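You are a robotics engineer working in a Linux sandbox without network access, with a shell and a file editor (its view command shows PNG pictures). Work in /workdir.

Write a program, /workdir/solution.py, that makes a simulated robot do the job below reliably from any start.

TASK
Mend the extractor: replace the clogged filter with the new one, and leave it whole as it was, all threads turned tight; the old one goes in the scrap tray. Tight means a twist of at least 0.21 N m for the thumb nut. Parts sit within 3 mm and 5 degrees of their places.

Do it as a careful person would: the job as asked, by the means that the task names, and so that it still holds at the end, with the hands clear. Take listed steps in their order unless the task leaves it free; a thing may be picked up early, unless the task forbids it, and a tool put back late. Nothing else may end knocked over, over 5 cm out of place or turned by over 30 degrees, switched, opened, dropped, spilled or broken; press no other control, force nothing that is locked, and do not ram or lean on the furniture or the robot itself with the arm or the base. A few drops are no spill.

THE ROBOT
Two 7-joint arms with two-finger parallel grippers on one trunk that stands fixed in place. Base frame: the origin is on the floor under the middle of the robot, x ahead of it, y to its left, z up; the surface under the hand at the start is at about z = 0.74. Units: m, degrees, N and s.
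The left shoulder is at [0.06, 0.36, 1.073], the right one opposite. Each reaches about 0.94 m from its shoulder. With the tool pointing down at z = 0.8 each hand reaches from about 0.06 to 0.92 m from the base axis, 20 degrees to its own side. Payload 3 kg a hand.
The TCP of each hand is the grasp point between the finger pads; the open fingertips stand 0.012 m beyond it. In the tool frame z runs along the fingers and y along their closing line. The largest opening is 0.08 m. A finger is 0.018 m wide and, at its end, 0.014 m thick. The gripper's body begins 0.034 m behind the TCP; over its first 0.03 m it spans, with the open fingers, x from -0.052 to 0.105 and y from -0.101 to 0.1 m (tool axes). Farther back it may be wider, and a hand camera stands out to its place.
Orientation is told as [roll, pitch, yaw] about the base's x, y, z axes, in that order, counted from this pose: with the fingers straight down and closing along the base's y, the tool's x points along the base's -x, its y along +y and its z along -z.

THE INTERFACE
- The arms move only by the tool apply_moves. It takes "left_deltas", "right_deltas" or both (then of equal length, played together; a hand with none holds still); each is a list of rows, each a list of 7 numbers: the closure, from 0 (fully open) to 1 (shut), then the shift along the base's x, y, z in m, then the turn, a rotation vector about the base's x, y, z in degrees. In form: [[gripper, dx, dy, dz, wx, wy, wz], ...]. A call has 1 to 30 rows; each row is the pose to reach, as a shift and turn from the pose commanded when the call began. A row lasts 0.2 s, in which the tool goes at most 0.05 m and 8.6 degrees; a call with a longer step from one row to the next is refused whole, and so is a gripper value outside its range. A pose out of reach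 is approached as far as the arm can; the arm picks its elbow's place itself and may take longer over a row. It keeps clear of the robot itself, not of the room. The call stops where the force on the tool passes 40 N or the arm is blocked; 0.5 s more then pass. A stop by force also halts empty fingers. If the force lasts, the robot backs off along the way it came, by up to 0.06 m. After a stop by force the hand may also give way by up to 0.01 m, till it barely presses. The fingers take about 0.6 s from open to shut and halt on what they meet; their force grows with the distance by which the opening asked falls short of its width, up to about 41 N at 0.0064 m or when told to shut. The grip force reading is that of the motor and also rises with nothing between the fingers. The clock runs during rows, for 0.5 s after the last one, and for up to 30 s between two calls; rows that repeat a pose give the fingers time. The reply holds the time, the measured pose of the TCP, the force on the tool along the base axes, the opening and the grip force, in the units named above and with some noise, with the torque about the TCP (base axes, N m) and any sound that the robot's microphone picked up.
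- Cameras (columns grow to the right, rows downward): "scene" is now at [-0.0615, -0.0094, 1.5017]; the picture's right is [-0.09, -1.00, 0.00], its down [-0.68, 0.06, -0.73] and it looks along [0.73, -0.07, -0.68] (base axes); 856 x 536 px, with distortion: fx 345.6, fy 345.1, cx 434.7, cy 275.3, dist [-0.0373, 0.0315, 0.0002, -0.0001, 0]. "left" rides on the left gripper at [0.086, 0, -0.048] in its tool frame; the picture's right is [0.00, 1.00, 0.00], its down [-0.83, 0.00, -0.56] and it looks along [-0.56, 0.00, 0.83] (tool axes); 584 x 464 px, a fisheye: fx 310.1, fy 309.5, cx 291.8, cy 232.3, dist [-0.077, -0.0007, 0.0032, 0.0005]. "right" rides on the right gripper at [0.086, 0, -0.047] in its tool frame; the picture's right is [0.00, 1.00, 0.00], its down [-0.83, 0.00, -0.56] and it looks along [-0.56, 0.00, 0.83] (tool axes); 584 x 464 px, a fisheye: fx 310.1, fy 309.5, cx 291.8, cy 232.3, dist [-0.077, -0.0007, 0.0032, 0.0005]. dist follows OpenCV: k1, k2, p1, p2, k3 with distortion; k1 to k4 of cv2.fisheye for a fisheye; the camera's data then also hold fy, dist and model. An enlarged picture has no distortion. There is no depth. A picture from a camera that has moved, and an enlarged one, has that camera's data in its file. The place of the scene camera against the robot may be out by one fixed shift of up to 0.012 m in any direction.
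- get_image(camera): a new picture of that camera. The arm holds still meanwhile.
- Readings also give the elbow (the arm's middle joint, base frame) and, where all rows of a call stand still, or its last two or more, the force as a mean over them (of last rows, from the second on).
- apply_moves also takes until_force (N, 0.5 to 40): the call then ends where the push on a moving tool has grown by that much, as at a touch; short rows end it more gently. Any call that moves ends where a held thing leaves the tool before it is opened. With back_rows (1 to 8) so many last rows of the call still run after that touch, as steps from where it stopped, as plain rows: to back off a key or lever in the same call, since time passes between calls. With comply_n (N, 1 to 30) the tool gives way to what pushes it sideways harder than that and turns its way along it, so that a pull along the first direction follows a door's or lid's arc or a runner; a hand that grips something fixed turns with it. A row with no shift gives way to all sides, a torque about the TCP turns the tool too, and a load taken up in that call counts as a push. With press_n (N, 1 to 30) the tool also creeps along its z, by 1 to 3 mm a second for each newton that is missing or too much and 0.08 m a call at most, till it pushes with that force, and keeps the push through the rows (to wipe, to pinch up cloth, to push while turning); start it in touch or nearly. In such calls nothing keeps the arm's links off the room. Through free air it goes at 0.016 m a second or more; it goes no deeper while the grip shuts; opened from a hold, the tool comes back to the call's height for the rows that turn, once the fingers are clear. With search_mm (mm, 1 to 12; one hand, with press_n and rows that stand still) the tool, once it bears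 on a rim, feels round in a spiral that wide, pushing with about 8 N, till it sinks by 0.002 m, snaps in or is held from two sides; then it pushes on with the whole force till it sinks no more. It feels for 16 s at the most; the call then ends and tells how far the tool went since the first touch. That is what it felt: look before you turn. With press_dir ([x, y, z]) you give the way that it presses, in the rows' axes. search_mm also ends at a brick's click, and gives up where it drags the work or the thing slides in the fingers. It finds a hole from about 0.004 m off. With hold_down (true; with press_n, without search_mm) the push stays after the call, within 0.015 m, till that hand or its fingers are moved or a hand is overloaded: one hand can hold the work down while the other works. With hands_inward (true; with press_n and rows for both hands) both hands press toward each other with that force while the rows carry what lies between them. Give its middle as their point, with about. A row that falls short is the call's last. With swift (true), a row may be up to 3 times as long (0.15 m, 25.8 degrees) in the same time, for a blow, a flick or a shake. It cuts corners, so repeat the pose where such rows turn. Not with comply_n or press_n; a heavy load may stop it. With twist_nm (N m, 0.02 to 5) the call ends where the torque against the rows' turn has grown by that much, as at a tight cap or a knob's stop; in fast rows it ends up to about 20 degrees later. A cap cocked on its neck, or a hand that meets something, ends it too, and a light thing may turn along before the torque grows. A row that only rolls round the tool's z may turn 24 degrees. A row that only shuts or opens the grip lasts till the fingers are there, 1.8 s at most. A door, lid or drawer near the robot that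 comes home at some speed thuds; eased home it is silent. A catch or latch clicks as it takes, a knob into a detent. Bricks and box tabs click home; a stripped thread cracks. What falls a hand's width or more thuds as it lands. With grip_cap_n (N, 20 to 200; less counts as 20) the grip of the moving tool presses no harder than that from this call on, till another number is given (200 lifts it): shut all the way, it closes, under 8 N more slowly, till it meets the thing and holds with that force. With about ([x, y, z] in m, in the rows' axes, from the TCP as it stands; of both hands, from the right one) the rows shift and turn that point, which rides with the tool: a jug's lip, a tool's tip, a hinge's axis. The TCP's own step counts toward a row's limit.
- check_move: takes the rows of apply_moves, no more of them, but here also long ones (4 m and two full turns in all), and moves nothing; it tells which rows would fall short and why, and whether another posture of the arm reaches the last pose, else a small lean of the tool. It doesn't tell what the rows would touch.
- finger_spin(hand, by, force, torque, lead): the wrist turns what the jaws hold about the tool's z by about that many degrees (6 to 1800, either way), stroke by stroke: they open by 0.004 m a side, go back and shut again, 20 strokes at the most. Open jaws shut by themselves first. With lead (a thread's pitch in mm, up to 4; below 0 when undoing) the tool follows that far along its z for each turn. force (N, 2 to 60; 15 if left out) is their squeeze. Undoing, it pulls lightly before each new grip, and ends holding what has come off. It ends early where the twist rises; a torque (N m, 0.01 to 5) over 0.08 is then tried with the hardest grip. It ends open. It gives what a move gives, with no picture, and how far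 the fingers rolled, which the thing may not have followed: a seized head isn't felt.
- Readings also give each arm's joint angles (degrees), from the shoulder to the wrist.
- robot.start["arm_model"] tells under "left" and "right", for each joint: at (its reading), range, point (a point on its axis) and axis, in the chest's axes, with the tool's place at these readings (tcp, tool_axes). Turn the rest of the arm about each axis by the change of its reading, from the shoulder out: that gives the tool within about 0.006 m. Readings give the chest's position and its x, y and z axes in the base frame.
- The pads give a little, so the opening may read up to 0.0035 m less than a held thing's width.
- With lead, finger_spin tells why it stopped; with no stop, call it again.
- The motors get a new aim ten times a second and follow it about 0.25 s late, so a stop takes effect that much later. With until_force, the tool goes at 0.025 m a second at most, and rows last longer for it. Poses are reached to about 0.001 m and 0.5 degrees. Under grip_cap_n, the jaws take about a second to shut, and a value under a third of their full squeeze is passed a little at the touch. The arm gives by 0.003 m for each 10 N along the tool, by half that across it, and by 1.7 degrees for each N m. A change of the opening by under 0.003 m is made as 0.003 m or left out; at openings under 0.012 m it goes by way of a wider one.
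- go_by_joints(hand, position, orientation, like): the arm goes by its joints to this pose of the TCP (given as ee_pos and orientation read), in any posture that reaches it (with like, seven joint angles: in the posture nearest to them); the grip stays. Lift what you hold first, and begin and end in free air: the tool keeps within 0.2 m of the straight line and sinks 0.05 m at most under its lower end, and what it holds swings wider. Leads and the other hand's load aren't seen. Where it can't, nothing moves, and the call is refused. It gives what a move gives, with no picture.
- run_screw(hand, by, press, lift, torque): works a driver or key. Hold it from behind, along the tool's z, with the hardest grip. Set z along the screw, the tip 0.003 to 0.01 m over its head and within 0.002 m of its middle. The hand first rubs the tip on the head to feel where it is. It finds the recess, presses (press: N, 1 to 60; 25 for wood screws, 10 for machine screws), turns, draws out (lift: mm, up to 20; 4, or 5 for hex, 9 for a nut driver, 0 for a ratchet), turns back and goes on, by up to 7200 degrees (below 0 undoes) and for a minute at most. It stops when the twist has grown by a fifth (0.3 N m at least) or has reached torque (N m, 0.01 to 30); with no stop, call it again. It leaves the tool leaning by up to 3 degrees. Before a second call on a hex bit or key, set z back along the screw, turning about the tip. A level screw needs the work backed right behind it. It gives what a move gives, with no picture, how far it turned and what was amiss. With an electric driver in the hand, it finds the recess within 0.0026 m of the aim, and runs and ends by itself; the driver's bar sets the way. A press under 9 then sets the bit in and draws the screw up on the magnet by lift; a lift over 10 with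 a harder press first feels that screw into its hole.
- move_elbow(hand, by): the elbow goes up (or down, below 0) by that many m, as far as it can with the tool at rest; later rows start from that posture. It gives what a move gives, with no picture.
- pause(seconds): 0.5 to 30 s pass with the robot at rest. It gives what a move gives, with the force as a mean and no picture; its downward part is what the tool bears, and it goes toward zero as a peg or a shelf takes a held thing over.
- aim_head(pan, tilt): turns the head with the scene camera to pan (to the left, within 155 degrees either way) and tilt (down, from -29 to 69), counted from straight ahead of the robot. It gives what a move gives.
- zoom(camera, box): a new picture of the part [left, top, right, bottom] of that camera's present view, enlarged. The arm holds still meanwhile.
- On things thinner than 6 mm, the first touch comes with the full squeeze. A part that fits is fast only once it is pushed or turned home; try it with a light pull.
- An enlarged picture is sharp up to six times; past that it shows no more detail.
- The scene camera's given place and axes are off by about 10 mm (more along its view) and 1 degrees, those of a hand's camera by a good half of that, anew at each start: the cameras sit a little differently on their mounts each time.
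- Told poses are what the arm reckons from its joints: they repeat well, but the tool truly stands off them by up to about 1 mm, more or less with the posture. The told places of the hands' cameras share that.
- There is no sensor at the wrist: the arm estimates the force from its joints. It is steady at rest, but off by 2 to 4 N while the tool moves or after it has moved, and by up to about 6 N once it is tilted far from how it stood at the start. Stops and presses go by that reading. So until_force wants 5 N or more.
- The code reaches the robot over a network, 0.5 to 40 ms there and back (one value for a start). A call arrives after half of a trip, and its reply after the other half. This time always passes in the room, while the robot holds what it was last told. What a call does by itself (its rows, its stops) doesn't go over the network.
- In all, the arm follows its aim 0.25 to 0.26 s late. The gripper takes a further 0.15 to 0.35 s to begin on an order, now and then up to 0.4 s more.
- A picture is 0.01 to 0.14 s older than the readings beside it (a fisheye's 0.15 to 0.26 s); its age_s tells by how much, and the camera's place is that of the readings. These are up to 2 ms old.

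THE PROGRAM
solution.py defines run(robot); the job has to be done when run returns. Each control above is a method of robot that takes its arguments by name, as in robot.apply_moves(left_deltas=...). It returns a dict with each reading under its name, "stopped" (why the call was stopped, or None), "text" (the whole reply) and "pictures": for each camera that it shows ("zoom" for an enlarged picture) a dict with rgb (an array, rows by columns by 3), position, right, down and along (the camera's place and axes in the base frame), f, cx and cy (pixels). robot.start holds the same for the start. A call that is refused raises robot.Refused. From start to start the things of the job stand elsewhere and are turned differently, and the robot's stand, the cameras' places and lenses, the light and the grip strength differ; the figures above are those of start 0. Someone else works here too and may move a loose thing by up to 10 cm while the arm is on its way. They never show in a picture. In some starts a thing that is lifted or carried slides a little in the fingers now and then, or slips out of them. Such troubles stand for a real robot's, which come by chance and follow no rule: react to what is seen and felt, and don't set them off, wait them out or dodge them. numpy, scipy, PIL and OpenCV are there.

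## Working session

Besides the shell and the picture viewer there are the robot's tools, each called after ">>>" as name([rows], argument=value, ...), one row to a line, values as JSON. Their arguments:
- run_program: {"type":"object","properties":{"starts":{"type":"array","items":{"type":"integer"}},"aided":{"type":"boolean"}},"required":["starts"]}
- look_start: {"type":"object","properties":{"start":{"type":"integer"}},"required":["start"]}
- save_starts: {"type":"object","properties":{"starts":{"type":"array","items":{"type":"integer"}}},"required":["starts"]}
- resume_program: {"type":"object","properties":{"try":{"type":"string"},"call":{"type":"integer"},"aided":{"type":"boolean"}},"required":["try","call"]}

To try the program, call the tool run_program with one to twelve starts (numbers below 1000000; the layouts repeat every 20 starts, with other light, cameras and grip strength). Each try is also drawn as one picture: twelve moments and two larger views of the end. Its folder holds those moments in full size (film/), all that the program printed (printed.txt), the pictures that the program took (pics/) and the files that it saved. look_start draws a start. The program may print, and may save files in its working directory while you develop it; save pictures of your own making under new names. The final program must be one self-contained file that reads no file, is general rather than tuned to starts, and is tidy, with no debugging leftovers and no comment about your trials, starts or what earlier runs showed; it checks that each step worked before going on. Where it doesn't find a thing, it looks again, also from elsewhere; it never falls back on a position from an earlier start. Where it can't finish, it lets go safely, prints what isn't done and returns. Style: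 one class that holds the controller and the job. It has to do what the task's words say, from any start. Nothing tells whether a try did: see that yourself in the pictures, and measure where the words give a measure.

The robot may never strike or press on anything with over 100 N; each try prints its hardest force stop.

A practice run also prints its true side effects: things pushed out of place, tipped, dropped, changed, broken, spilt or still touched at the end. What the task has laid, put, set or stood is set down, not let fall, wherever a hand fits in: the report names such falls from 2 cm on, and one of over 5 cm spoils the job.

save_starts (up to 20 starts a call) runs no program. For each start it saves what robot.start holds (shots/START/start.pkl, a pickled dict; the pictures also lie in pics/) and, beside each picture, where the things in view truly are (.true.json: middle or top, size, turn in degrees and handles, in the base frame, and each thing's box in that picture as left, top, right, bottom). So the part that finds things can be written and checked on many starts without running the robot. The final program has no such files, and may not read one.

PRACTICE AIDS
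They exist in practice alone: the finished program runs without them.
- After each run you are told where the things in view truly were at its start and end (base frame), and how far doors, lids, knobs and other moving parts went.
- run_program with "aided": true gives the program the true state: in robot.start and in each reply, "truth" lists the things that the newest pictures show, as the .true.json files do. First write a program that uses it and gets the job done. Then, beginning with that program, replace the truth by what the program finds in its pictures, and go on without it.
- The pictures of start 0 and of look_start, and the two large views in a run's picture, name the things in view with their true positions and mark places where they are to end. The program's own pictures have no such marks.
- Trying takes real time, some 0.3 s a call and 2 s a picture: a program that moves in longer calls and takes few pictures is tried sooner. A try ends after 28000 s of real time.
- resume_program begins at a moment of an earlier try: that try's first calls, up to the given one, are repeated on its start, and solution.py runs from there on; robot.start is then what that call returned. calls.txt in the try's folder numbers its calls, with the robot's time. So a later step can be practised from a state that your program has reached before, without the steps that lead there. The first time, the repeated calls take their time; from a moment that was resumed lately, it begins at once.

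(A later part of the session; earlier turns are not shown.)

```bash
cd /workdir; sed -n '420,760p' src/f_job.py
```

```text
                fit = fit_edges(views, COVER, at_height(cover, TABLE + height), (0.02, 0.02, 0.0002, 0.001, 0.001, 5),
                                self.solids("cover"), windows, self.mounts[self.hand])
                cover, self.mounts[self.hand] = fit.pose, fit.mount
        if fit.support < 0.6:
            self.mounts[self.hand] = np.eye(4)
            raise RuntimeError("the views of the cover do not agree")
        self.assemble(cover)

    # ---- planning a grasp and where it leads

    def effort(self, name, tool):
        """How awkward a pose is for the open hand at a part; infinite where it doesn't fit or reach."""
        joint, hand = wrist(self.hand, tool), hand_model(SHAPES[name].width + 0.013)
        reach = norm(joint - SHOULDERS[self.hand])
        roll = abs(yaw_of(self.hand, tool) - easy_yaw(self.hand, joint))
        if tilt(tool @ DOWN) > 62 or reach > 0.715 or roll > 150:
            return np.inf
        obstacles, gaps = self.obstacles(name), []
        for height in (0, 0.01, 0.03, 0.06):
            gaps.append(clearance(hand, raised(tool, height), obstacles))
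            if gaps[-1] < 0.001:
                return np.inf
        if distance_to(self.solids(name), joint) < 0.07:
            return np.inf
        points = placed(tool, hand.points)
        cells = np.clip((points[:, :2] - SPOTS[0, 0, :2]) // CELL, 0, np.array(self.room.shape) - 1).astype(int)
        over_clutter = np.mean((self.room[tuple(cells.T)] == 0) & (points[:, 2] < TABLE + 0.12))
        return (tilt(tool @ DOWN) / 40 + (roll / 150) ** 2 + max(reach - 0.69, 0) / 0.03
                + max(0.01 - min(gaps[1:]), 0) / 0.005 + 2 * over_clutter)

    def grasps(self, name):
        """The ways to take a part, easiest first. quarters tells by how many quarter turns each leaves it lying."""
        shape, pose = SHAPES[name], self.poses[name]
        hand, floor = hand_model(shape.width + 0.013), placed(pose, shape.points)[:, 2].min()
        grasps = []
        for twin, pitch in product(shape.twins, range(-165, 181, 15)):
            quarters = int(np.ceil((pitch - 60) / 90) if pitch > 0 else np.floor((pitch + 30) / 90))
            tool = pose @ twin @ shape.grip @ tool_pose(pitch=pitch) @ frame((0, 0, -0.005))
            if tilt(tool @ DOWN) > 62 or (shape is COVER and quarters % 2):
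                continue
            lowest = max(floor + 0.0015 - placed(tool, hand.points)[:, 2].min(), 0)
            grasps += [SimpleNamespace(name=name, tool=raised(tool, lift), twin=twin, pitch=pitch, quarters=quarters,
                                       cost=4 * abs(quarters) + abs(pitch - 90 * quarters) / 60 + 100 * lift)
                       for lift in np.arange(lowest, 0.0105, 0.003)]
        found = []
        for grasp in sorted(grasps, key=lambda grasp: grasp.cost):
            if found and grasp.cost > min(other.cost for other in found) + 0.2:
                break
            if not any(other.twin is grasp.twin and other.pitch == grasp.pitch for other in found):
                grasp.cost += self.effort(name, grasp.tool)
                grasp.pose = inv(grasp.tool) @ pose
                if grasp.cost < np.inf and clearance(hand, grasp.tool, [(shape, pose)]) > 0.001:
                    found.append(grasp)
        return sorted(found, key=lambda grasp: grasp.cost)[:5]

    def seat_of(self, name):
        return self.poses[SEATS[name].holder] @ SEATS[name].pose

    def free_spots(self, name):
        """Bare places of the table for a part: near it, away from the edge, and in reach of the hand to seat it."""
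        here, seat = self.poses[name][:3, 3], self.seat_of(name)[:3, 3]
        room = np.minimum(self.room, distance_to(self.solids(name), SPOTS + [0, 0, 0.005])) - SHAPES[name].radius
        cost = norm((SPOTS - here)[..., :2], axis=2) + 3 * (0.075 - room).clip(0) + 30 * (0.015 - room).clip(0)
        cost += 1.5 * (SPOTS[self.room > 0, 0].min() + 0.2 - SPOTS[..., 0]).clip(0)
        cost += 4 * (abs(SPOTS[..., 1] - self.poses["extractor"][1, 3]) - 0.23).clip(0)
        seating = self.hand if stretch(self.hand, seat) < 0.76 else min(SIDES, key=lambda hand: stretch(hand, seat))
        for hand in (self.hand, seating):
            cost += 5 * (abs(stretch(hand, SPOTS) - 0.54) - 0.14).clip(0)
        for _ in range(3):
            spot = SPOTS.reshape(-1, 3)[cost.argmin()]
            yield spot, cost.min()
            cost[norm(SPOTS - spot, axis=2) < 0.08] = np.inf

    def destinations(self, grasp, spots):
        """Poses of the hand that put the grasped part on its seat, or else as upright as it gets on these spots."""
        shape = SHAPES[grasp.name]
        if not spots and abs(grasp.pitch) <= (0 if shape is NUT else 30):
            for twin in [grasp.twin] if shape is COVER else shape.twins:
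                yield self.seat_of(grasp.name) @ twin @ inv(grasp.pose @ grasp.twin), 0
        for (spot, cost), yaw in product(spots, range(0, 360, 30)):
            tool = tool_pose(spot, yaw, min(grasp.pitch - 90 * grasp.quarters, 52))
            lowest = min(placed(tool @ grasp.pose, shape.points)[:, 2].min(),
                         placed(tool, hand_model(shape.width + 0.013).points)[:, 2].min() - 0.002)
            yield raised(tool, TABLE - lowest), 5 * cost

    def in_reach(self, *tools):
        goals = [pose for tool in tools for pose in (aloft(tool), tool, aloft(tool))]
        poses = [pose for leg in zip((self.aim, *goals), goals) for pose in glide(self.hand, *leg, 1.0, 60)]
        rows = as_rows(self.aim, poses, [self.opening] * len(poses))
        return "fall short" not in self.call(self.robot.check_move, **{f"{self.hand}_deltas": rows})["text"]

    def choose(self, grasps, to_seat):
        """The easiest grasp with its destination, and whether that is the part's seat."""
        for direct in (True, False) if to_seat else (False,):
            spots = [] if direct or not grasps else list(self.free_spots(grasps[0].name))
            plans = [(grasp.cost + cost + abs(yaw_of(self.hand, tool) - yaw_of(self.hand, grasp.tool)) / 120, grasp, tool)
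                     for grasp in grasps for tool, cost in self.destinations(grasp, spots)]
            plans.sort(key=lambda plan: plan[0])
            for first in range(0, len(plans), 40):
                rated = [(cost + self.effort(grasp.name, tool), grasp, tool) for cost, grasp, tool in plans[first:first + 40]]
                for cost, grasp, tool in sorted(rated, key=lambda plan: plan[0])[:8]:
                    if cost < np.inf and self.in_reach(*([] if self.held else [grasp.tool]), tool):
                        return grasp, tool @ grasp.pose, direct
        raise RuntimeError("the hand cannot get at the part")

    # ---- moving a part

    def is_seated(self, name):
        shape, seat = SHAPES[name], SEATS[name]
        local = inv(self.seat_of(name)) @ self.poses[name]
        off = placed(local, shape.middle) - shape.middle
        askew = min(norm(offset(np.eye(4), local @ twin)[1]) if shape is COVER else tilt(local @ twin) for twin in shape.twins)
        return norm(off[:2]) < seat.tolerance and abs(off[2]) < 0.0025 and askew < 3

    def is_parked(self, name):
        return tilt(self.poses[name]) < 3 and self.poses[name][2, 3] < TABLE + 0.003

    def bring(self, name, to_seat=False):
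        """Move a part to its seat, or else to a free spot of the table, and see that it is there."""
        done = self.seated if to_seat else self.parked
        if name not in done:
            self.seated.discard(name)
            self.parked.discard(name)
            self.retry(self.shift, name, to_seat, tries=6)
            done.add(name)

    def shift(self, name, to_seat):
        """A part that lies on its side or back, or too far for one arm, goes by way of the table."""
        holder = SEATS[name].holder
        for _ in range(5):
            self.use_hand_for(self.poses[name][:3, 3], self.seat_of(name)[:3, 3] if to_seat else None)
            if name in self.riders("extractor"):
                self.locate("extractor")
            self.locate(name)
            if to_seat and stretch(self.hand, self.poses[holder][:3, 3]) < SIGHT:
                self.locate(holder)
            grasp, goal, direct = self.choose(self.grasps(name), to_seat)
            self.pick(grasp)
            self.put(goal, direct)
            if direct == to_seat:
                self.locate(name)
                if self.is_seated(name) if to_seat else self.is_parked(name):
                    return
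        raise RuntimeError(f"the {name} does not stay as it is put")

    def grip(self, name, tool):
        """Come down on a part from above and shut the fingers on it."""
        width = SHAPES[name].width
        self.travel(raised(tool, 0.045), width + 0.013)
        self.confirm(name, 0.0025)
        self.move(raised(tool, 0.002), step=0.01, until_force=12)
        self.move_exactly(tool)
        self.set_fingers(0)
        if abs(self.reading("gripper_width") - width) > 0.004:
            raise RuntimeError(f"the fingers missed the {name}")

    def pick(self, grasp):
        self.grip(grasp.name, grasp.tool)
        self.held = grasp
        grasp.seen = self.look_at_held(grasp.pose, 0.5)

    def look_at_held(self, start, support):
        """A fit of the held part in the tool frame. If it has less support than this near the start, search."""
        shape = SHAPES[self.held.name]
        view = self.look(placed(self.tool @ start, shape.middle), shape.radius + 0.015)
        view.pose = self.cameras[self.hand] @ self.mounts[self.hand]
        view.blockers = hand_model(shape.width).seen.solids
        fits = [fit_edges([view], shape, start, IN_FINGERS)]
        if fits[0].support < support:
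            slides = product((0, -0.006, 0.006), (0, 0.004, 0.009, 0.014, 0.019), (0, -12, 12, -28, 28))
            fits += [fit_edges([view], shape, frame((x, 0, z), pitch=swing) @ start, IN_FINGERS) for x, z, swing in slides]
        return max(fits, key=lambda fit: fit.evidence + 0.05 * fit.edges * (fit is fits[0]))

    def follow_slide(self):
        """Allow for how far the held part has slid in the fingers since the last look."""
        before = self.held.seen
        fit = self.look_at_held(before.pose, before.support - 0.08)
        shift, turn = offset(before.pose, fit.pose)
        if fit.support < 0.7 * before.support:
            raise RuntimeError(f"the {self.held.name} is not to be seen in the fingers")
        if norm(shift) > 0.0005 or norm(turn) > 1:
            self.held.pose, self.held.seen = fit.pose @ inv(before.pose) @ self.held.pose, fit

    def carry(self, goal):
        """Take the held part to above its goal: low, but so that it clears everything even if it slides down."""
        shape, obstacles = SHAPES[self.held.name], self.obstacles(None)
        path = [self.aim] + glide(self.hand, self.aim, goal @ inv(self.held.pose), 0.015, 6)
        heights = []
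        for tool in path:
            while min(clearance(hand_model(shape.width), tool, obstacles),
                      clearance(shape, raised(tool, -0.02) @ self.held.pose, obstacles)) < 0.012:
                tool = raised(tool, 0.004)
            heights.append(tool[2, 3])
        heights = ndimage.maximum_filter1d(heights, 3)
        heights = np.minimum(np.maximum.accumulate(heights), np.maximum.accumulate(heights[::-1])[::-1])
        self.move(at_height(path[0], heights[0]), step=0.008)
        self.move(*map(at_height, path[1:], heights[1:]), step=0.025)

    def lower(self, tool):
        """Sink in small steps toward a pose till the part bears. Returns how far above the pose that was."""
        spare = clearance(hand_model(SHAPES[self.held.name].width), tool, [])
        for height in np.arange(self.aim[2, 3] - tool[2, 3] - 0.0012, -min(spare, 0.006), -0.0012):
            self.move(raised(tool, height))
            if self.tool[2, 3] - self.aim[2, 3] > (0.0017 if self.reading("wrist_force")[2] > 4.5 else 0.003):
                break
        return self.tool[2, 3] - tool[2, 3]

    def put(self, goal, on_seat):
        """Carry the held part to its goal and set it down. Where a seat doesn't take it, feel around."""
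        name = self.held.name
        seat, asides = SEATS[name], [(0, 0)]
        self.carry(goal)
        if on_seat:
            seen = self.confirm(seat.holder, seat.tolerance / 2 + 0.002) @ seat.pose
            goal = moved(goal, offset(self.seat_of(name), seen)[0] / 2)
            asides += [*circle(seat.play, 6), *circle(2 * seat.play, 8)]
        for aside in asides:
            self.follow_slide()
            tool = moved(goal, (*aside, 0)) @ inv(self.held.pose)
            above = raised(tool, seat.depth * on_seat + 0.003)
            if self.aim[2, 3] > above[2, 3] + 0.005:
                self.move(at_height(above, self.aim[2, 3]), above, step=0.01, until_force=10)
            self.move_exactly(above)
            if self.lower(tool) < min(0.8 * seat.tolerance, 0.012) or not on_seat:
                break
            self.move(above)
        else:
            raise RuntimeError(f"the {name} does not go into its place")
        self.poses[name], self.held = self.tool @ self.held.pose, None
        self.move(at_height(self.aim, self.tool[2, 3]))
        self.set_fingers(SHAPES[name].width + 0.013)
        self.move(raised(self.aim, 0.04), step=0.02)

    # ---- turning the nuts

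    def on_thread(self, nut, tool, turn=0.0):
        """The hand's pose after a turn of the nut, at the height to which the thread then takes it."""
        sunk = LEAD * np.clip(self.threaded[nut] - turn, 0, THREAD)
        return at_height(moved(tool, turn=(0, 0, turn)), TABLE + SEATS[nut].pose[2, 3] + NUT.size[2] - sunk)

    def take_nut(self, nut, way):
        """Grip a nut on its stud, wound up for strokes of a quarter turn that pass the cover's handle."""
        self.use_hand_for(self.poses[nut][:3, 3])
        self.locate("extractor")
        self.locate(nut)
        place = self.poses[nut][:3, 3]
        if norm((place - self.seat_of(nut)[:3, 3])[:2]) > 0.005 or tilt(self.poses[nut]) > 10:
            self.threaded[nut] = None
            self.seated.discard(nut)
            raise RuntimeError(f"the {nut} is not on its stud")
        easy = easy_yaw(self.hand, place)
        yaw = easy + wrapped(heading(self.poses["extractor"][:3, 0]) - easy, 180) - 45 * way
        tool = self.on_thread(nut, tool_pose(place, yaw))
        self.grip(nut, tool)
        return tool

    def centred(self, start):
        """A shift toward where the shut fingers feel the nut, so that they don't drag the extractor about."""
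        closing = self.tool[:3, 1] * [1, 1, 0]
        felt = 0.8 * closing * (closing @ offset(self.aim, self.tool)[0])
        return felt + 0.05 * offset(self.aim, start)[0] * [1, 1, 0]

    def turn_nut(self, nut, angle):
        """Turn the gripped nut. The hand bears down meanwhile, or the light extractor would turn along."""
        angles = np.linspace(0, angle, 3 + int(abs(angle) / 31))
        stopped = self.play([raised(self.on_thread(nut, self.aim, turn), -BEARING) for turn in angles])
        self.threaded[nut] -= angle
        if stopped:
            raise RuntimeError(stopped)

    def regrip(self, nut, angle, shift):
        """Ease off, open, turn the wrist back and shut again."""
        back = [moved(self.on_thread(nut, self.aim), turn=(0, 0, turn)) for turn in (0, *np.linspace(0, angle, 5))]
        stopped = self.play(back + [moved(back[-1], shift)] * 2, [0] + [NUT.width + 0.0105] * 6 + [0])
        if stopped or abs(self.reading("gripper_width") - NUT.width) > 0.003:
            raise RuntimeError(f"the fingers lost the {nut}")

    def release_nut(self, nut):
        self.move(self.on_thread(nut, self.tool))
        self.poses[nut] = self.aim @ inv(raised(NUT.grip, 0.005) @ DOWN)
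        self.set_fingers(NUT.width + 0.013)
        self.move(raised(self.aim, 0.04), step=0.02)

    def comes_off(self, nut):
        """Whether the gripped nut follows a light pull."""
        self.move(self.on_thread(nut, self.aim))
        start, before = self.aim, self.tool[2, 3]
        self.move(raised(start, 0.003), step=0.002)
        risen = self.tool[2, 3] - before
        self.move(start, step=0.002)
        return risen > 0.0019

    def unscrew(self, nut):
        """Turn a nut till it lies loose on the tip of its stud."""
        self.tight.discard(nut)
        start = self.take_nut(nut, 1)
        for _ in range(40):
            shift = self.centred(start)
            self.turn_nut(nut, 90)
            shift += self.centred(start)
            if self.threaded[nut] < -45 and self.comes_off(nut):
                self.release_nut(nut)
                self.threaded[nut] = None
                return
            self.regrip(nut, -90, shift)
        raise RuntimeError(f"the {nut} does not come off")

    def screw_on(self, nut):
        """Run a nut down in strokes, then in ever smaller steps till its twist measures tight.

        The twist is read right after each step, for it fades as the pads creep.
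        """
        self.threaded[nut] = self.threaded[nut] or 0
        start = self.take_nut(nut, -1)
        shift, idle, twists = self.centred(start), [0.1], [0] * 8
        while np.mean(twists[-2:]) < TIGHT + 0.17 and np.mean(twists[-8:]) < TIGHT + 0.08:
            if self.threaded[nut] > THREAD + 720:
                self.threaded[nut] = 0
                raise RuntimeError(f"the {nut} does not get tight")
            if offset(start, self.aim)[1][2] < -87:
                self.regrip(nut, offset(self.aim, start)[1][2], shift + self.centred(start))
                shift = self.centred(start)
            step = 6 if max(twists[-2:]) > 0.17 else 15 if self.threaded[nut] > THREAD - 100 else 90
            self.turn_nut(nut, -min(step, max(90 + offset(start, self.aim)[1][2], 6)))
            twists.append(self.reading("moment")[2] - np.median(idle))
            if step == 90 and twists[-1] < 0.17:
                idle.append(self.reading("moment")[2])
        self.release_nut(nut)
        self.locate(nut)
        if abs(self.poses[nut][2, 3] - TABLE - ASSEMBLY[nut][2, 3]) > 0.002 or tilt(self.poses[nut]) > 4:
            raise RuntimeError(f"the {nut} is tight but not down on the cover")
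        self.tight.add(nut)
        print(f"The {nut} is tight at {np.mean(twists[-2:]):.2f} N m.")


def run(robot):
    ExtractorRepair(robot).run()
```

```bash
cd /workdir; cat src/c_vision.py src/d_search.py src/e_arm.py; cat dev/tail.py dev/mk.sh dev/sum.sh
```

```text
# ------------------------------------------------------------------------------------------ vision

def told_pose(picture):
    pose = np.eye(4)
    pose[:3] = np.column_stack([picture[key] for key in ("right", "down", "along", "position")])
    return pose


def make_view(picture, mount, blockers=()):
    """A picture made ready for fitting; mount is the camera's true pose in its told frame."""
    told = told_pose(picture)
    rgb = cv2.GaussianBlur(np.asarray(picture["rgb"], np.float32), (0, 0), 1.1)
    level = cv2.GaussianBlur(rgb.mean(axis=2), (0, 0), 6)[..., None] + 25
    slopes = [cv2.Sobel(rgb, -1, dx, 1 - dx, scale=1 / 8) / level for dx in (1, 0)]
    grain = np.median(norm(slopes[0][::4, ::4], axis=2))
    return SimpleNamespace(lens=picture, rgb=rgb, slopes=slopes, faint=max(0.010, 2.8 * grain),
                           told=told, pose=told @ mount, blockers=list(blockers))


def project(lens, camera, points):
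    local = (np.asarray(points) - camera[:3, 3]) @ camera[:3, :3]
    flat = local[..., :2] / np.maximum(local[..., 2:], 1e-3)
    if "dist" in lens:
        k, radius = lens["dist"], np.maximum(norm(flat, axis=-1, keepdims=True), 1e-9)
        if lens["model"] == "fisheye":
            angle = np.arctan(radius)
            flat = flat * angle / radius * np.polyval([k[3], k[2], k[1], k[0], 1], angle ** 2)
        else:
            flat = flat * np.polyval([k[4], k[1], k[0], 1], np.minimum(radius, 1.7) ** 2)
    return flat * [lens["f"], lens.get("fy", lens["f"])] + [lens["cx"], lens["cy"]]


def in_picture(view, pixels):
    rows, columns = view.rgb.shape[:2]
    return np.all((pixels > 4) & (pixels < [columns - 5, rows - 5]), axis=-1)


def sample(image, pixels):
    return cv2.remap(image, pixels.astype(np.float32), None, cv2.INTER_LINEAR, borderMode=cv2.BORDER_REPLICATE)


def match_edges(view, shape, pose, window, solids):
    """For each edge sample that should show, the edge of the picture within a window across it."""
    eye = view.pose[:3, 3]
    to_eye = placed(inv(pose), eye) - shape.points
    front_a, front_b = (np.sum(side * to_eye, axis=1) > 0 for side in (shape.side_a, shape.side_b))
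    index = np.flatnonzero((front_a ^ front_b) | (shape.sharp & front_a))
    points = placed(pose, shape.points[index])
    pixels = project(view.lens, view.pose, points)
    shown = in_picture(view, pixels) & ~hidden(points, eye, solids_at(shape, pose) + solids + view.blockers)
    if not shown.any():
        return None
    index, points, pixels = index[shown], points[shown], pixels[shown]
    ahead = placed(pose, shape.points[index] + 1e-4 * shape.directions[index])
    along = unit(project(view.lens, view.pose, ahead) - pixels)
    across = along[:, ::-1] * [1, -1]
    scale = view.lens["f"] / norm(points - eye, axis=1)
    span = np.maximum(window * scale, 2.0)
    steps = np.linspace(-1, 1, 21)
    probes = pixels[:, None] + (span[:, None] * steps)[..., None] * across[:, None]
    slope_x, slope_y = (sample(slope, probes) for slope in view.slopes)
    strength, askew = (norm(slope_x * way[:, None, :1] + slope_y * way[:, None, 1:], axis=2)
                       for way in (across, along))
    before, here, after = strength[:, :-2], strength[:, 1:-1], strength[:, 2:]
    peaks = (here > before) & (here >= after) & (here > view.faint) & (here > 2 * askew[:, 1:-1])
    best = np.arange(len(index)), np.argmax(peaks * np.sqrt(here) * (1 - 0.7 * steps[1:-1] ** 2), axis=1)
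    between = 0.5 * (before[best] - after[best]) / np.minimum(before[best] + after[best] - 2 * here[best], -1e-9)
    shift = (steps[1:-1][best[1]] + 0.1 * np.clip(between, -0.5, 0.5)) * span
    return SimpleNamespace(view=view, points=shape.points[index], across=across, scale=scale,
                           targets=pixels + shift[:, None] * across, found=peaks[best],
                           weights=peaks[best] * np.minimum(here[best] / (4 * view.faint), 1.0))


def fit_edges(views, shape, start, freedom, solids=(), windows=(0.004, 0.0025, 0.0015, 0.001), mount=None):
    """Draw a model onto the edges of the views.

    freedom tells how far each shift and turn may stray from the start. If the camera's mount is
    given, it is fitted too. Of the edges that should show, support is the share that does, and evidence
    weighs those that do against those that don't.
    """
    spread = np.r_[freedom, MOUNT_PLAY if mount is not None else []]
    change = np.zeros(len(spread))

    def apply(values):
        values = values * spread
        fitted = None if mount is None else moved(mount, values[6:9], values[9:])
        if fitted is not None:
            for view in views:
                view.pose = view.told @ fitted
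        return moved(start, values[:3], values[3:6]), fitted

    def match(window):
        pose = apply(change)[0]
        return [m for m in (match_edges(view, shape, pose, window, list(solids)) for view in views) if m]

    def misses(values):
        pose = apply(values)[0]
        return np.concatenate([np.sum((project(m.view.lens, m.view.pose, placed(pose, m.points)) - m.targets)
                                      * m.across, axis=1) / m.scale for m in matches])

    for window in windows:
        matches = match(window)
        if not matches:
            break
        miss = misses(change)
        slopes = np.column_stack([(misses(change + 1e-3 * axis) - miss) / 1e-3 for axis in np.eye(len(change))])
        weights, step = np.concatenate([m.weights for m in matches]), np.zeros(len(change))
        for tolerance in window * np.array([1.0, 0.5, 0.3, 0.2, 0.2]):
            weighted = slopes.T * weights / (1 + ((miss + slopes @ step) / tolerance) ** 2) / window ** 2
            step = np.linalg.solve(weighted @ slopes + np.eye(len(change)), -weighted @ miss - change)
        change += step
    found = np.concatenate([np.zeros(0)] + [m.found for m in match(0.0007)])
    pose, mount = apply(change)
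    return SimpleNamespace(pose=pose, mount=mount, edges=len(found), support=found.sum() / (len(found) + 4),
                           evidence=np.sum(found - 0.4))


def outline_contrast(view, colours, hull, poses, margin):
    """For each pose, how much more of the colour lies just inside the hull's outline than outside."""
    to_eye = np.einsum("nji,nj->ni", poses[:, :3, :3], view.pose[:3, 3] - poses[:, :3, 3])
    front_a, front_b = (to_eye @ side.T > np.sum(side * hull.points, axis=1) for side in (hull.side_a, hull.side_b))
    which, index = np.nonzero(front_a ^ front_b)
    outward = unit(np.cross(hull.directions[index], to_eye[which] - hull.points[index]))
    outward *= margin * np.sign(np.sum(outward * (hull.side_a + hull.side_b)[index], axis=1, keepdims=True))
    probes = hull.points[index] + np.array([-outward, outward])
    pixels = project(view.lens, view.pose, np.einsum("nij,knj->kni", poses[which, :3, :3], probes) + poses[which, :3, 3])
    shown = in_picture(view, pixels).all(axis=0)
    columns, rows = np.moveaxis(np.rint(pixels * shown[:, None]).astype(int), -1, 0)
    blur = 2 * round(0.8 * margin * view.lens["f"] / np.median(norm(to_eye, axis=1))) + 1
    inside, outside = cv2.blur(colours, (blur, blur))[rows, columns]
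    contrast = shown * (np.tanh(2.5 * (inside - outside)) + 0.3 * inside)
    return np.bincount(which, contrast, len(poses)) / np.bincount(which, minlength=len(poses)).clip(1)


def seed_poses(view, colours, shape, rests, heights, rng, count=3000):
    """Random poses that put the shape where the view has its colour."""
    lens, chances = view.lens, colours.ravel().astype(float) ** 2 + 1e-9
    rows, columns = np.unravel_index(rng.choice(len(chances), count, p=chances / chances.sum()), colours.shape)
    rays = np.c_[columns - lens["cx"], rows - lens["cy"], np.full(count, lens["f"])] @ view.pose[:3, :3].T
    angles = np.c_[rng.uniform(0, 360, count), rng.choice(rests, count), rng.uniform(0, 360, count)]
    poses = np.tile(np.eye(4), (count, 1, 1))
    poses[:, :3, :3] = Rotation.from_euler("zyz", angles, degrees=True).as_matrix()
    depth = (poses[:, 2, :3] @ (shape.hull.middle - shape.points[::5]).T).max(axis=1)
    rise = TABLE + depth + rng.choice(heights, count) - view.pose[2, 3]
    middles = view.pose[:3, 3] + rays * (rise / np.minimum(rays[:, 2], -1e-6))[:, None]
    poses[:, :3, 3] = middles - poses[:, :3, :3] @ shape.hull.middle
    return poses


def search(views, shape, allowed, rng, rests=(0,), heights=(0,), count=6):
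    """The poses at which the shape's outline stands out most, best first.

    allowed tells where the shape's middle may be; rests are the tilts and heights the heights above the
    table to start from. With a choice of these, the climb changes them too.
    """
    hull, maps = shape.hull, [shape.colour(view.rgb) for view in views]

    def middles(poses):
        return poses[:, :3, :3] @ hull.middle + poses[:, :3, 3]

    def scored(poses, margin):
        return sum(outline_contrast(view, colours, hull, poses, margin) for view, colours in zip(views, maps))

    def best(poses, scores, keep, alike):
        chosen, places = [], middles(poses)
        for i in np.argsort(-scores):
            if len(chosen) < keep and np.sum(norm(places[chosen] - places[i], axis=1) < 0.6 * hull.radius) < alike:
                chosen.append(i)
        return poses[chosen]

    poses = np.concatenate([seed_poses(view, colours, shape, rests, heights, rng) for view, colours in zip(views, maps)])
    poses = poses[allowed(middles(poses))]
    if not len(poses):
        return []
    poses = best(poses, scored(poses, 0.25 * hull.radius), 40, 8)
    loose = np.array([1, 1, len(heights) > 1, len(rests) > 1, len(rests) > 1, 1])
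    for size in (0.25, 0.2, 0.15, 0.15, 0.1, 0.1, 0.07, 0.07, 0.05, 0.05):
        trials = np.repeat(poses, 24, axis=0)
        steps = size * loose * rng.normal(size=(len(trials), 6)) * rng.uniform(0.1, 1, (len(trials), 1))
        steps[::24] = 0
        places = middles(trials) + steps[:, :3] * hull.radius
        trials[:, :3, :3] = Rotation.from_rotvec(1.5 * steps[:, 3:]).as_matrix() @ trials[:, :3, :3]
        trials[:, :3, 3] = places - trials[:, :3, :3] @ hull.middle
        scores = scored(trials, max(size * hull.radius, 0.0015)).reshape(-1, 24)
        poses, scores = trials[24 * np.arange(len(poses)) + scores.argmax(axis=1)], scores.max(axis=1)
    kept = allowed(middles(poses))
    return list(best(poses[kept], scores[kept], count, 2))


def colour_share(views, shape, pose, solids):
    """How much of the shape's colour shows where it should."""
    points = placed(pose, shape.hull.middle + 0.7 * (shape.hull.points - shape.hull.middle))
    shares = [0.0]
    for view in views:
        pixels = project(view.lens, view.pose, points)
        shown = in_picture(view, pixels) & ~hidden(points, view.pose[:3, 3], solids + view.blockers)
        shares += list(sample(shape.colour(view.rgb), pixels[None])[0, shown])
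    return np.mean(shares)


def bare_table(view, spots, cell):
    """For a grid of spots on the table, how far the bare table top reaches all around each."""
    pixels = project(view.lens, view.pose, spots)
    shown = in_picture(view, pixels)
    shade = np.log(cv2.medianBlur(sample(view.rgb, pixels), 3) + 10)
    plain = shown & (cv2.morphologyEx(shade, cv2.MORPH_GRADIENT, np.ones((3, 3))).max(axis=2) < 0.12)
    patches = ndimage.label(plain)[0]
    largest = patches == np.argmax(np.bincount(patches.ravel(), plain.ravel()))
    change = shade - np.median(shade[largest], axis=0)
    bare = largest & (np.ptp(change, axis=2) < 0.2) & (abs(change.mean(axis=2)) < 0.5)
    specks = ndimage.label(~bare)[0]
    bare |= np.bincount(specks.ravel())[specks] * cell ** 2 < 0.02 ** 2
    return ndimage.distance_transform_edt(np.pad(bare, 1))[1:-1, 1:-1] * cell


# ----------------------------------------------------------------------------------------- the arms

DOWN = np.diag([-1.0, 1.0, -1.0, 1.0])


def tool_pose(position=(0, 0, 0), yaw=0.0, pitch=0.0):
    """The fingers point down; a pitch about their closing line tips the camera's side up."""
    return frame(position, yaw) @ DOWN @ frame(pitch=pitch)


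def aloft(tool):
    return at_height(tool, max(tool[2, 3], TRAVEL))


@lru_cache
def hand_model(opening):
    """The hand in the tool frame; seen is the part of it that shows in its own camera."""
    seen = [prism(rectangle(width, thickness, y=side * (opening / 2 + gap + thickness / 2)), back, front, 0.007)
            for side in (-1, 1) for width, thickness, gap, back, front in
            ((0.018, 0.014, 0, -0.006, 0.012), (0.02, 0.026, 0.004, -0.018, -0.006), (0.022, 0.026, 0.014, -0.034, -0.018))]
    seen.append(prism(rectangle(0.064, 0.206), -0.13, -0.034, 0.015))
    return model(*seen, prism(rectangle(0.146, 0.044, x=0.018), -0.1, -0.0435, 0.015),
                 prism(rectangle(0.03, 0.044, x=0.097), -0.1, -0.06, 0.015),
                 prism(circle(0.09, 8), -0.28, -0.13, 0.05), seen=model(*seen))


def wrist(hand, tool):
    """About where the forearm ends: behind the hand, and off its axis toward the elbow."""
    behind, axis = placed(tool, (0, 0, -0.207)), tool[:3, 2]
    to_elbow = (SHOULDERS[hand] - behind) / 2 + [0, 0, 0.2]
    return behind + 0.088 * unit(to_elbow - to_elbow @ axis * axis)


def easy_yaw(hand, point):
    """The tool's yaw at which the last joint is in the middle of its range."""
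    return heading(point - SHOULDERS[hand]) - 45 * SIDES[hand]


def yaw_of(hand, tool):
    """The tool's yaw, counted the way round that the last joint can take."""
    _, _, z, w = Rotation.from_matrix((tool @ DOWN)[:3, :3]).as_quat()
    easy = easy_yaw(hand, wrist(hand, tool))
    return easy + wrapped(2 * heading((w, z)) - easy)


def stretch(hand, points):
    return norm(points[..., :2] - SHOULDERS[hand][:2], axis=-1)


def glide(hand, start, end, step, turn):
    """Poses from one to another, no more than a step and a turn apart."""
    ends = []
    for tool in (start, end):
        yaw = yaw_of(hand, tool)
        ends.append(np.r_[tool[:3, 3], yaw, offset(tool_pose(yaw=yaw), tool)[1]])
    way = ends[1] - ends[0]
    count = int(max(norm(way[:3]) / step, (abs(way[3]) + norm(way[4:])) / turn)) + 1
    return [moved(tool_pose(state[:3], state[3]), turn=state[4:]) for state in np.linspace(*ends, count + 1)[1:]]


def as_rows(start, poses, openings):
    rows, last = [], np.zeros(3)
    for pose, opening in zip(poses, openings):
        shift, turn = offset(start, pose)
        last = min(turn, turn - 360 * unit(turn), key=lambda way: norm(way - last))
        rows.append(np.r_[1 - opening / WIDEST, shift, last].tolist())
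    return rows




# ======================================================================= dev harness
import pickle, time, traceback, os
np.set_printoptions(precision=1, suppress=True, linewidth=220)
def _p(pose): return '[%.1f %.1f %.1f y%.1f t%.1f]' % (*(pose[:3,3]*1000), heading(pose[:3,0]), tilt(pose))
class Dev(ExtractorRepair):
    def __init__(s, robot):
        s.ncall = 0; s.nview = 0; s.out = open('trace.txt', 'w'); s.last = time.process_time()
        if RESUME:
            s.robot = robot; s.__dict__.update(pickle.load(open(RESUME, 'rb'))); s.readings.update(robot.start)
            s.log('resume off', offset(s.aim, s.tool)[0]*1000); s.aim = s.tool
        else: super().__init__(robot)
        s.faults = list(FAULTS); s.store = []; s.dice = np.random.default_rng(int(abs(sum(robot.start['left_ee_pos'])) * 1e4) + SEED)
    def log(s, *a): print('%4d %6.1f %s' % (s.ncall, s.readings['t'], s.hand[0]), *a, file=s.out, flush=True)
    def call(s, control, **k):
        s.ncall += 1
        if s.readings['t'] > LIMIT: raise SystemExit
        r = super().call(control, **k)
        ex = [l for l in r['text'].split('\n') if not l.startswith(('t:', 'left_', 'right_', 'left joints', 'right joints', 'chest', 'head', 'every row', 'stops so far', 'hardest')) and 'times' not in l and l]
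        s.ymax = max(getattr(s, 'ymax', 0), s.readings['left_elbow'][1])
        if ex: s.log('   !', ' | '.join(ex)[:170])
        return r
    def save(s, tag):
        d = {k: v for k, v in s.__dict__.items() if k not in ('robot', 'out', 'faults', 'store')}
        d['readings'] = {k: v for k, v in s.readings.items() if k not in ('pictures', 'truth')}
        d['lenses'] = {c: {**l, 'rgb': np.zeros(l['rgb'].shape[:2] + (0,))} for c, l in s.lenses.items()}
        pickle.dump(d, open('state%d.pkl' % s.ncall, 'wb')); s.log('==', tag)
    def truth(s, name=None):
        if not AIDED: return ''
        s.ncall += 1
        T = s.robot.get_image(camera='scene').get('truth', [])
        key = {'extractor': 'fume extractor', 'cover': 'filter cover', 'old filter': 'clogged filter'}.get(name, 'thumb nut' if 'nut' in name else name)
        mid = placed(s.poses[name], SHAPES[name].middle)
        T = sorted((t for t in T if t['name'] == key and 'centre' in t), key=lambda t: norm(t['centre'] - mid))
        return 'err %s true yaw %s tilt %s' % ((mid - T[0]['centre']) * 1000, T[0]['yaw'], T[0]['tilt']) if T else 'no truth'
    def keep(s, kind, name, views, **k):
        s.nview += 1
        vs = [dict(lens={**{a: b for a, b in v.lens.items() if a != 'rgb'}, 'jpg': cv2.imencode('.jpg', np.asarray(v.lens['rgb']), [1, 96])[1]}, pose=v.pose, blockers=v.blockers) for v in views]
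        s.store.append(dict(n=s.nview, kind=kind, name=name, views=vs, poses=dict(s.poses), lost=set(s.lost), held=s.held and s.held.name, **k))
        return '#%d' % s.nview
    def zoom(s, *a, **k):
        s.view = v = super().zoom(*a, **k); return v
    def fits(s, *a, **k):
        f = super().fits(*a, **k); s.sup = getattr(s, 'sup', []) + [['%.2f/%d' % (x.support, x.edges) for x in f[:3]]]; return f
    def spot(s, name, view, height=0.):
        s.sup = []; p = super().spot(name, view, height)
        s.log('  spot', name, s.keep('spot', name, [view], pose=p), None if p is None else _p(p), s.sup); return p
    def recognise(s, name, views, guess=None):
        s.sup = []; t = time.process_time(); p = super().recognise(name, views, guess)
        s.log('  recog', name, s.keep('recog', name, views, pose=p, guess=guess), None if p is None else _p(p), '' if p is None or guess is None else 'd%s' % (offset(guess, p)[0] * 1000), s.sup, '%.1fs' % (time.process_time() - t)); return p
    def locate(s, name):
        try: super().locate(name)
        finally:
            if AIDED: s.log('  located', name, s.truth(name))
    def confirm(s, name, tol):
        try: return super().confirm(name, tol)
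        finally:
            f = LAST[0]; s.log('  confirm', name, s.keep('confirm', name, [s.view], pose=f.pose), '%.2f/%d' % (f.support, f.edges), offset(s.poses[name], f.pose)[0] * 1000)
    def calibrate(s):
        try: super().calibrate()
        finally: m = offset(np.eye(4), s.mounts[s.hand]); s.log('calib %.2f' % LAST[0].support, m[0] * 1000, m[1], _p(s.poses['cover']), s.truth('cover'))
    def look_at_held(s, start, sup):
        f = super().look_at_held(start, sup); d = offset(start, f.pose)
        s.log('  inhand', s.keep('held', s.held.name, [s.view], pose=f.pose), '%.2f/%d' % (f.support, f.edges), d[0] * 1000, d[1], 'w', s.reading('gripper_width')); return f
    def grasps(s, name):
        t = time.process_time(); g = super().grasps(name); s.log('  grasps', [(x.pitch, round(float(x.cost), 1)) for x in g], '%.1fs' % (time.process_time() - t)); return g
    def choose(s, grasps, to_seat):
        t = time.process_time(); g, goal, direct = super().choose(grasps, to_seat)
        s.log('  plan pitch', g.pitch, 'q', g.quarters, 'from', _p(g.tool @ DOWN), 'to', _p(goal @ inv(g.pose) @ DOWN), 'direct' if direct else 'table', '%.1fs' % (time.process_time() - t)); return g, goal, direct
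    def lower(s, tool):
        h = super().lower(tool); s.log('  lower %.1f' % (h * 1000), 'xy', offset(tool, s.tool)[0][:2] * 1000, 'F', s.reading('wrist_force')); return h
    def bring(s, name, to_seat=False):
        s.view = None
        if name not in (s.seated if to_seat else s.parked): 
            s.save('bring %s %s' % (name, to_seat))
            if DROPS and s.dice.random() < DROPS: s.faults = [(name, s.dice.uniform(0.02, 1), 0)]
        super().bring(name, to_seat)
    def unscrew(s, nut): s.view = None; s.save('unscrew ' + nut); super().unscrew(nut)
    def screw_on(s, nut): s.view = None; s.save('screw ' + nut); super().screw_on(nut)
    def comes_off(s, nut):
        r = super().comes_off(nut); s.log('  pull', r); return r
    def turn_nut(s, nut, angle, *a, **k):
        r = super().turn_nut(nut, angle, *a, **k); s.log('  turn %.0f' % angle, round(s.threaded[nut] - THREAD), 'lag', offset(s.on_thread(nut, s.aim), s.tool)[0] * 1000, '%.1f' % offset(s.aim, s.tool)[1][2], s.tool[:2, 3] * 1000, 'F', s.reading('wrist_force'), 'Mz', s.reading('moment')[2], 'w', s.reading('gripper_width')); return r
    def swing(s, goal):
        a = s.reading('joint angles'); super().swing(goal); s.log('  swing', a, '->', s.reading('joint angles'), s.reading('elbow'))
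    def let_go(s):
        s.log('SETBACK', traceback.format_exc().strip().split('\n')[-1][:150]); super().let_go()
    def carry(s, goal):
        if s.faults and s.faults[0][0] == s.held.name:
            name, share, extra = s.faults.pop(0)
            if share is not None:
                moves = []; s.move = lambda *g, **k: moves.append(g)
                super().carry(goal); del s.move
                path = [raised(p, extra) for p in [*moves[0], *moves[1]]]
                s.move(path[0], step=0.008); n = max(1, int(share * len(path)))
                poses = [p for leg in zip(path[:n], path[1:n + 1]) for p in glide(s.hand, *leg, 0.025, 8)] if share else [path[0]]
                held, s.held = s.held, None
                s.play(poses, ([0] * len(poses) + [SHAPES[name].width + 0.012] * 2)[-len(poses):]); s.held = held
                s.log('FAULT drop', name, _p(s.tool @ held.pose)); s.check_grip('left the tool')
        super().carry(goal)
LAST = [None]; _fit = fit_edges
def fit_edges(*a, **k):
    LAST[0] = _fit(*a, **k); return LAST[0]
def run(robot):
    global AIDED
    AIDED = 'truth' in robot.start
    d = Dev(robot)
    try: MAIN(d)
    except SystemExit: print('limit')
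    finally:
        d.log('end cpu %.0f' % time.process_time(), 'elbow', d.ymax, {k: _p(v) for k, v in d.poses.items()}); pickle.dump(d.store, open('views.pkl', 'wb'))
RESUME = None; FAULTS = []; DROPS = 0; SEED = 0; LIMIT = 2600
def MAIN(d): d.run()
#!/bin/bash
# usage: dev/mk.sh [python lines]   -> dev solution.py ;  dev/mk.sh final -> clean one
cd /workdir
if [ "$1" = final ]; then cat src/*.py > solution.py; else { cat src/*.py dev/tail.py; printf '%s\n' "$@"; } > solution.py; fi
python3 -c "exec(open('solution.py').read())" && wc -l solution.py
#!/bin/bash
# short digest of runs: dev/sum.sh 020
cd /workdir
for d in runs/$1_*; do echo "--- $d"; grep -h "SETBACK\|FAULT\|   !\|None \[" $d/trace.txt | cut -c1-${W:-140} | head -${N:-12}
echo "lower: $(grep ' lower ' $d/trace.txt | awk '{printf "%s ", $5}')"
echo "tight at: $(grep -B1 'recog.*nut' $d/trace.txt | grep 'turn -' | awk '{printf "%s ", $6}') swings $(grep -c swing $d/trace.txt) $(tail -1 $d/trace.txt | cut -d'{' -f1)"; done
```

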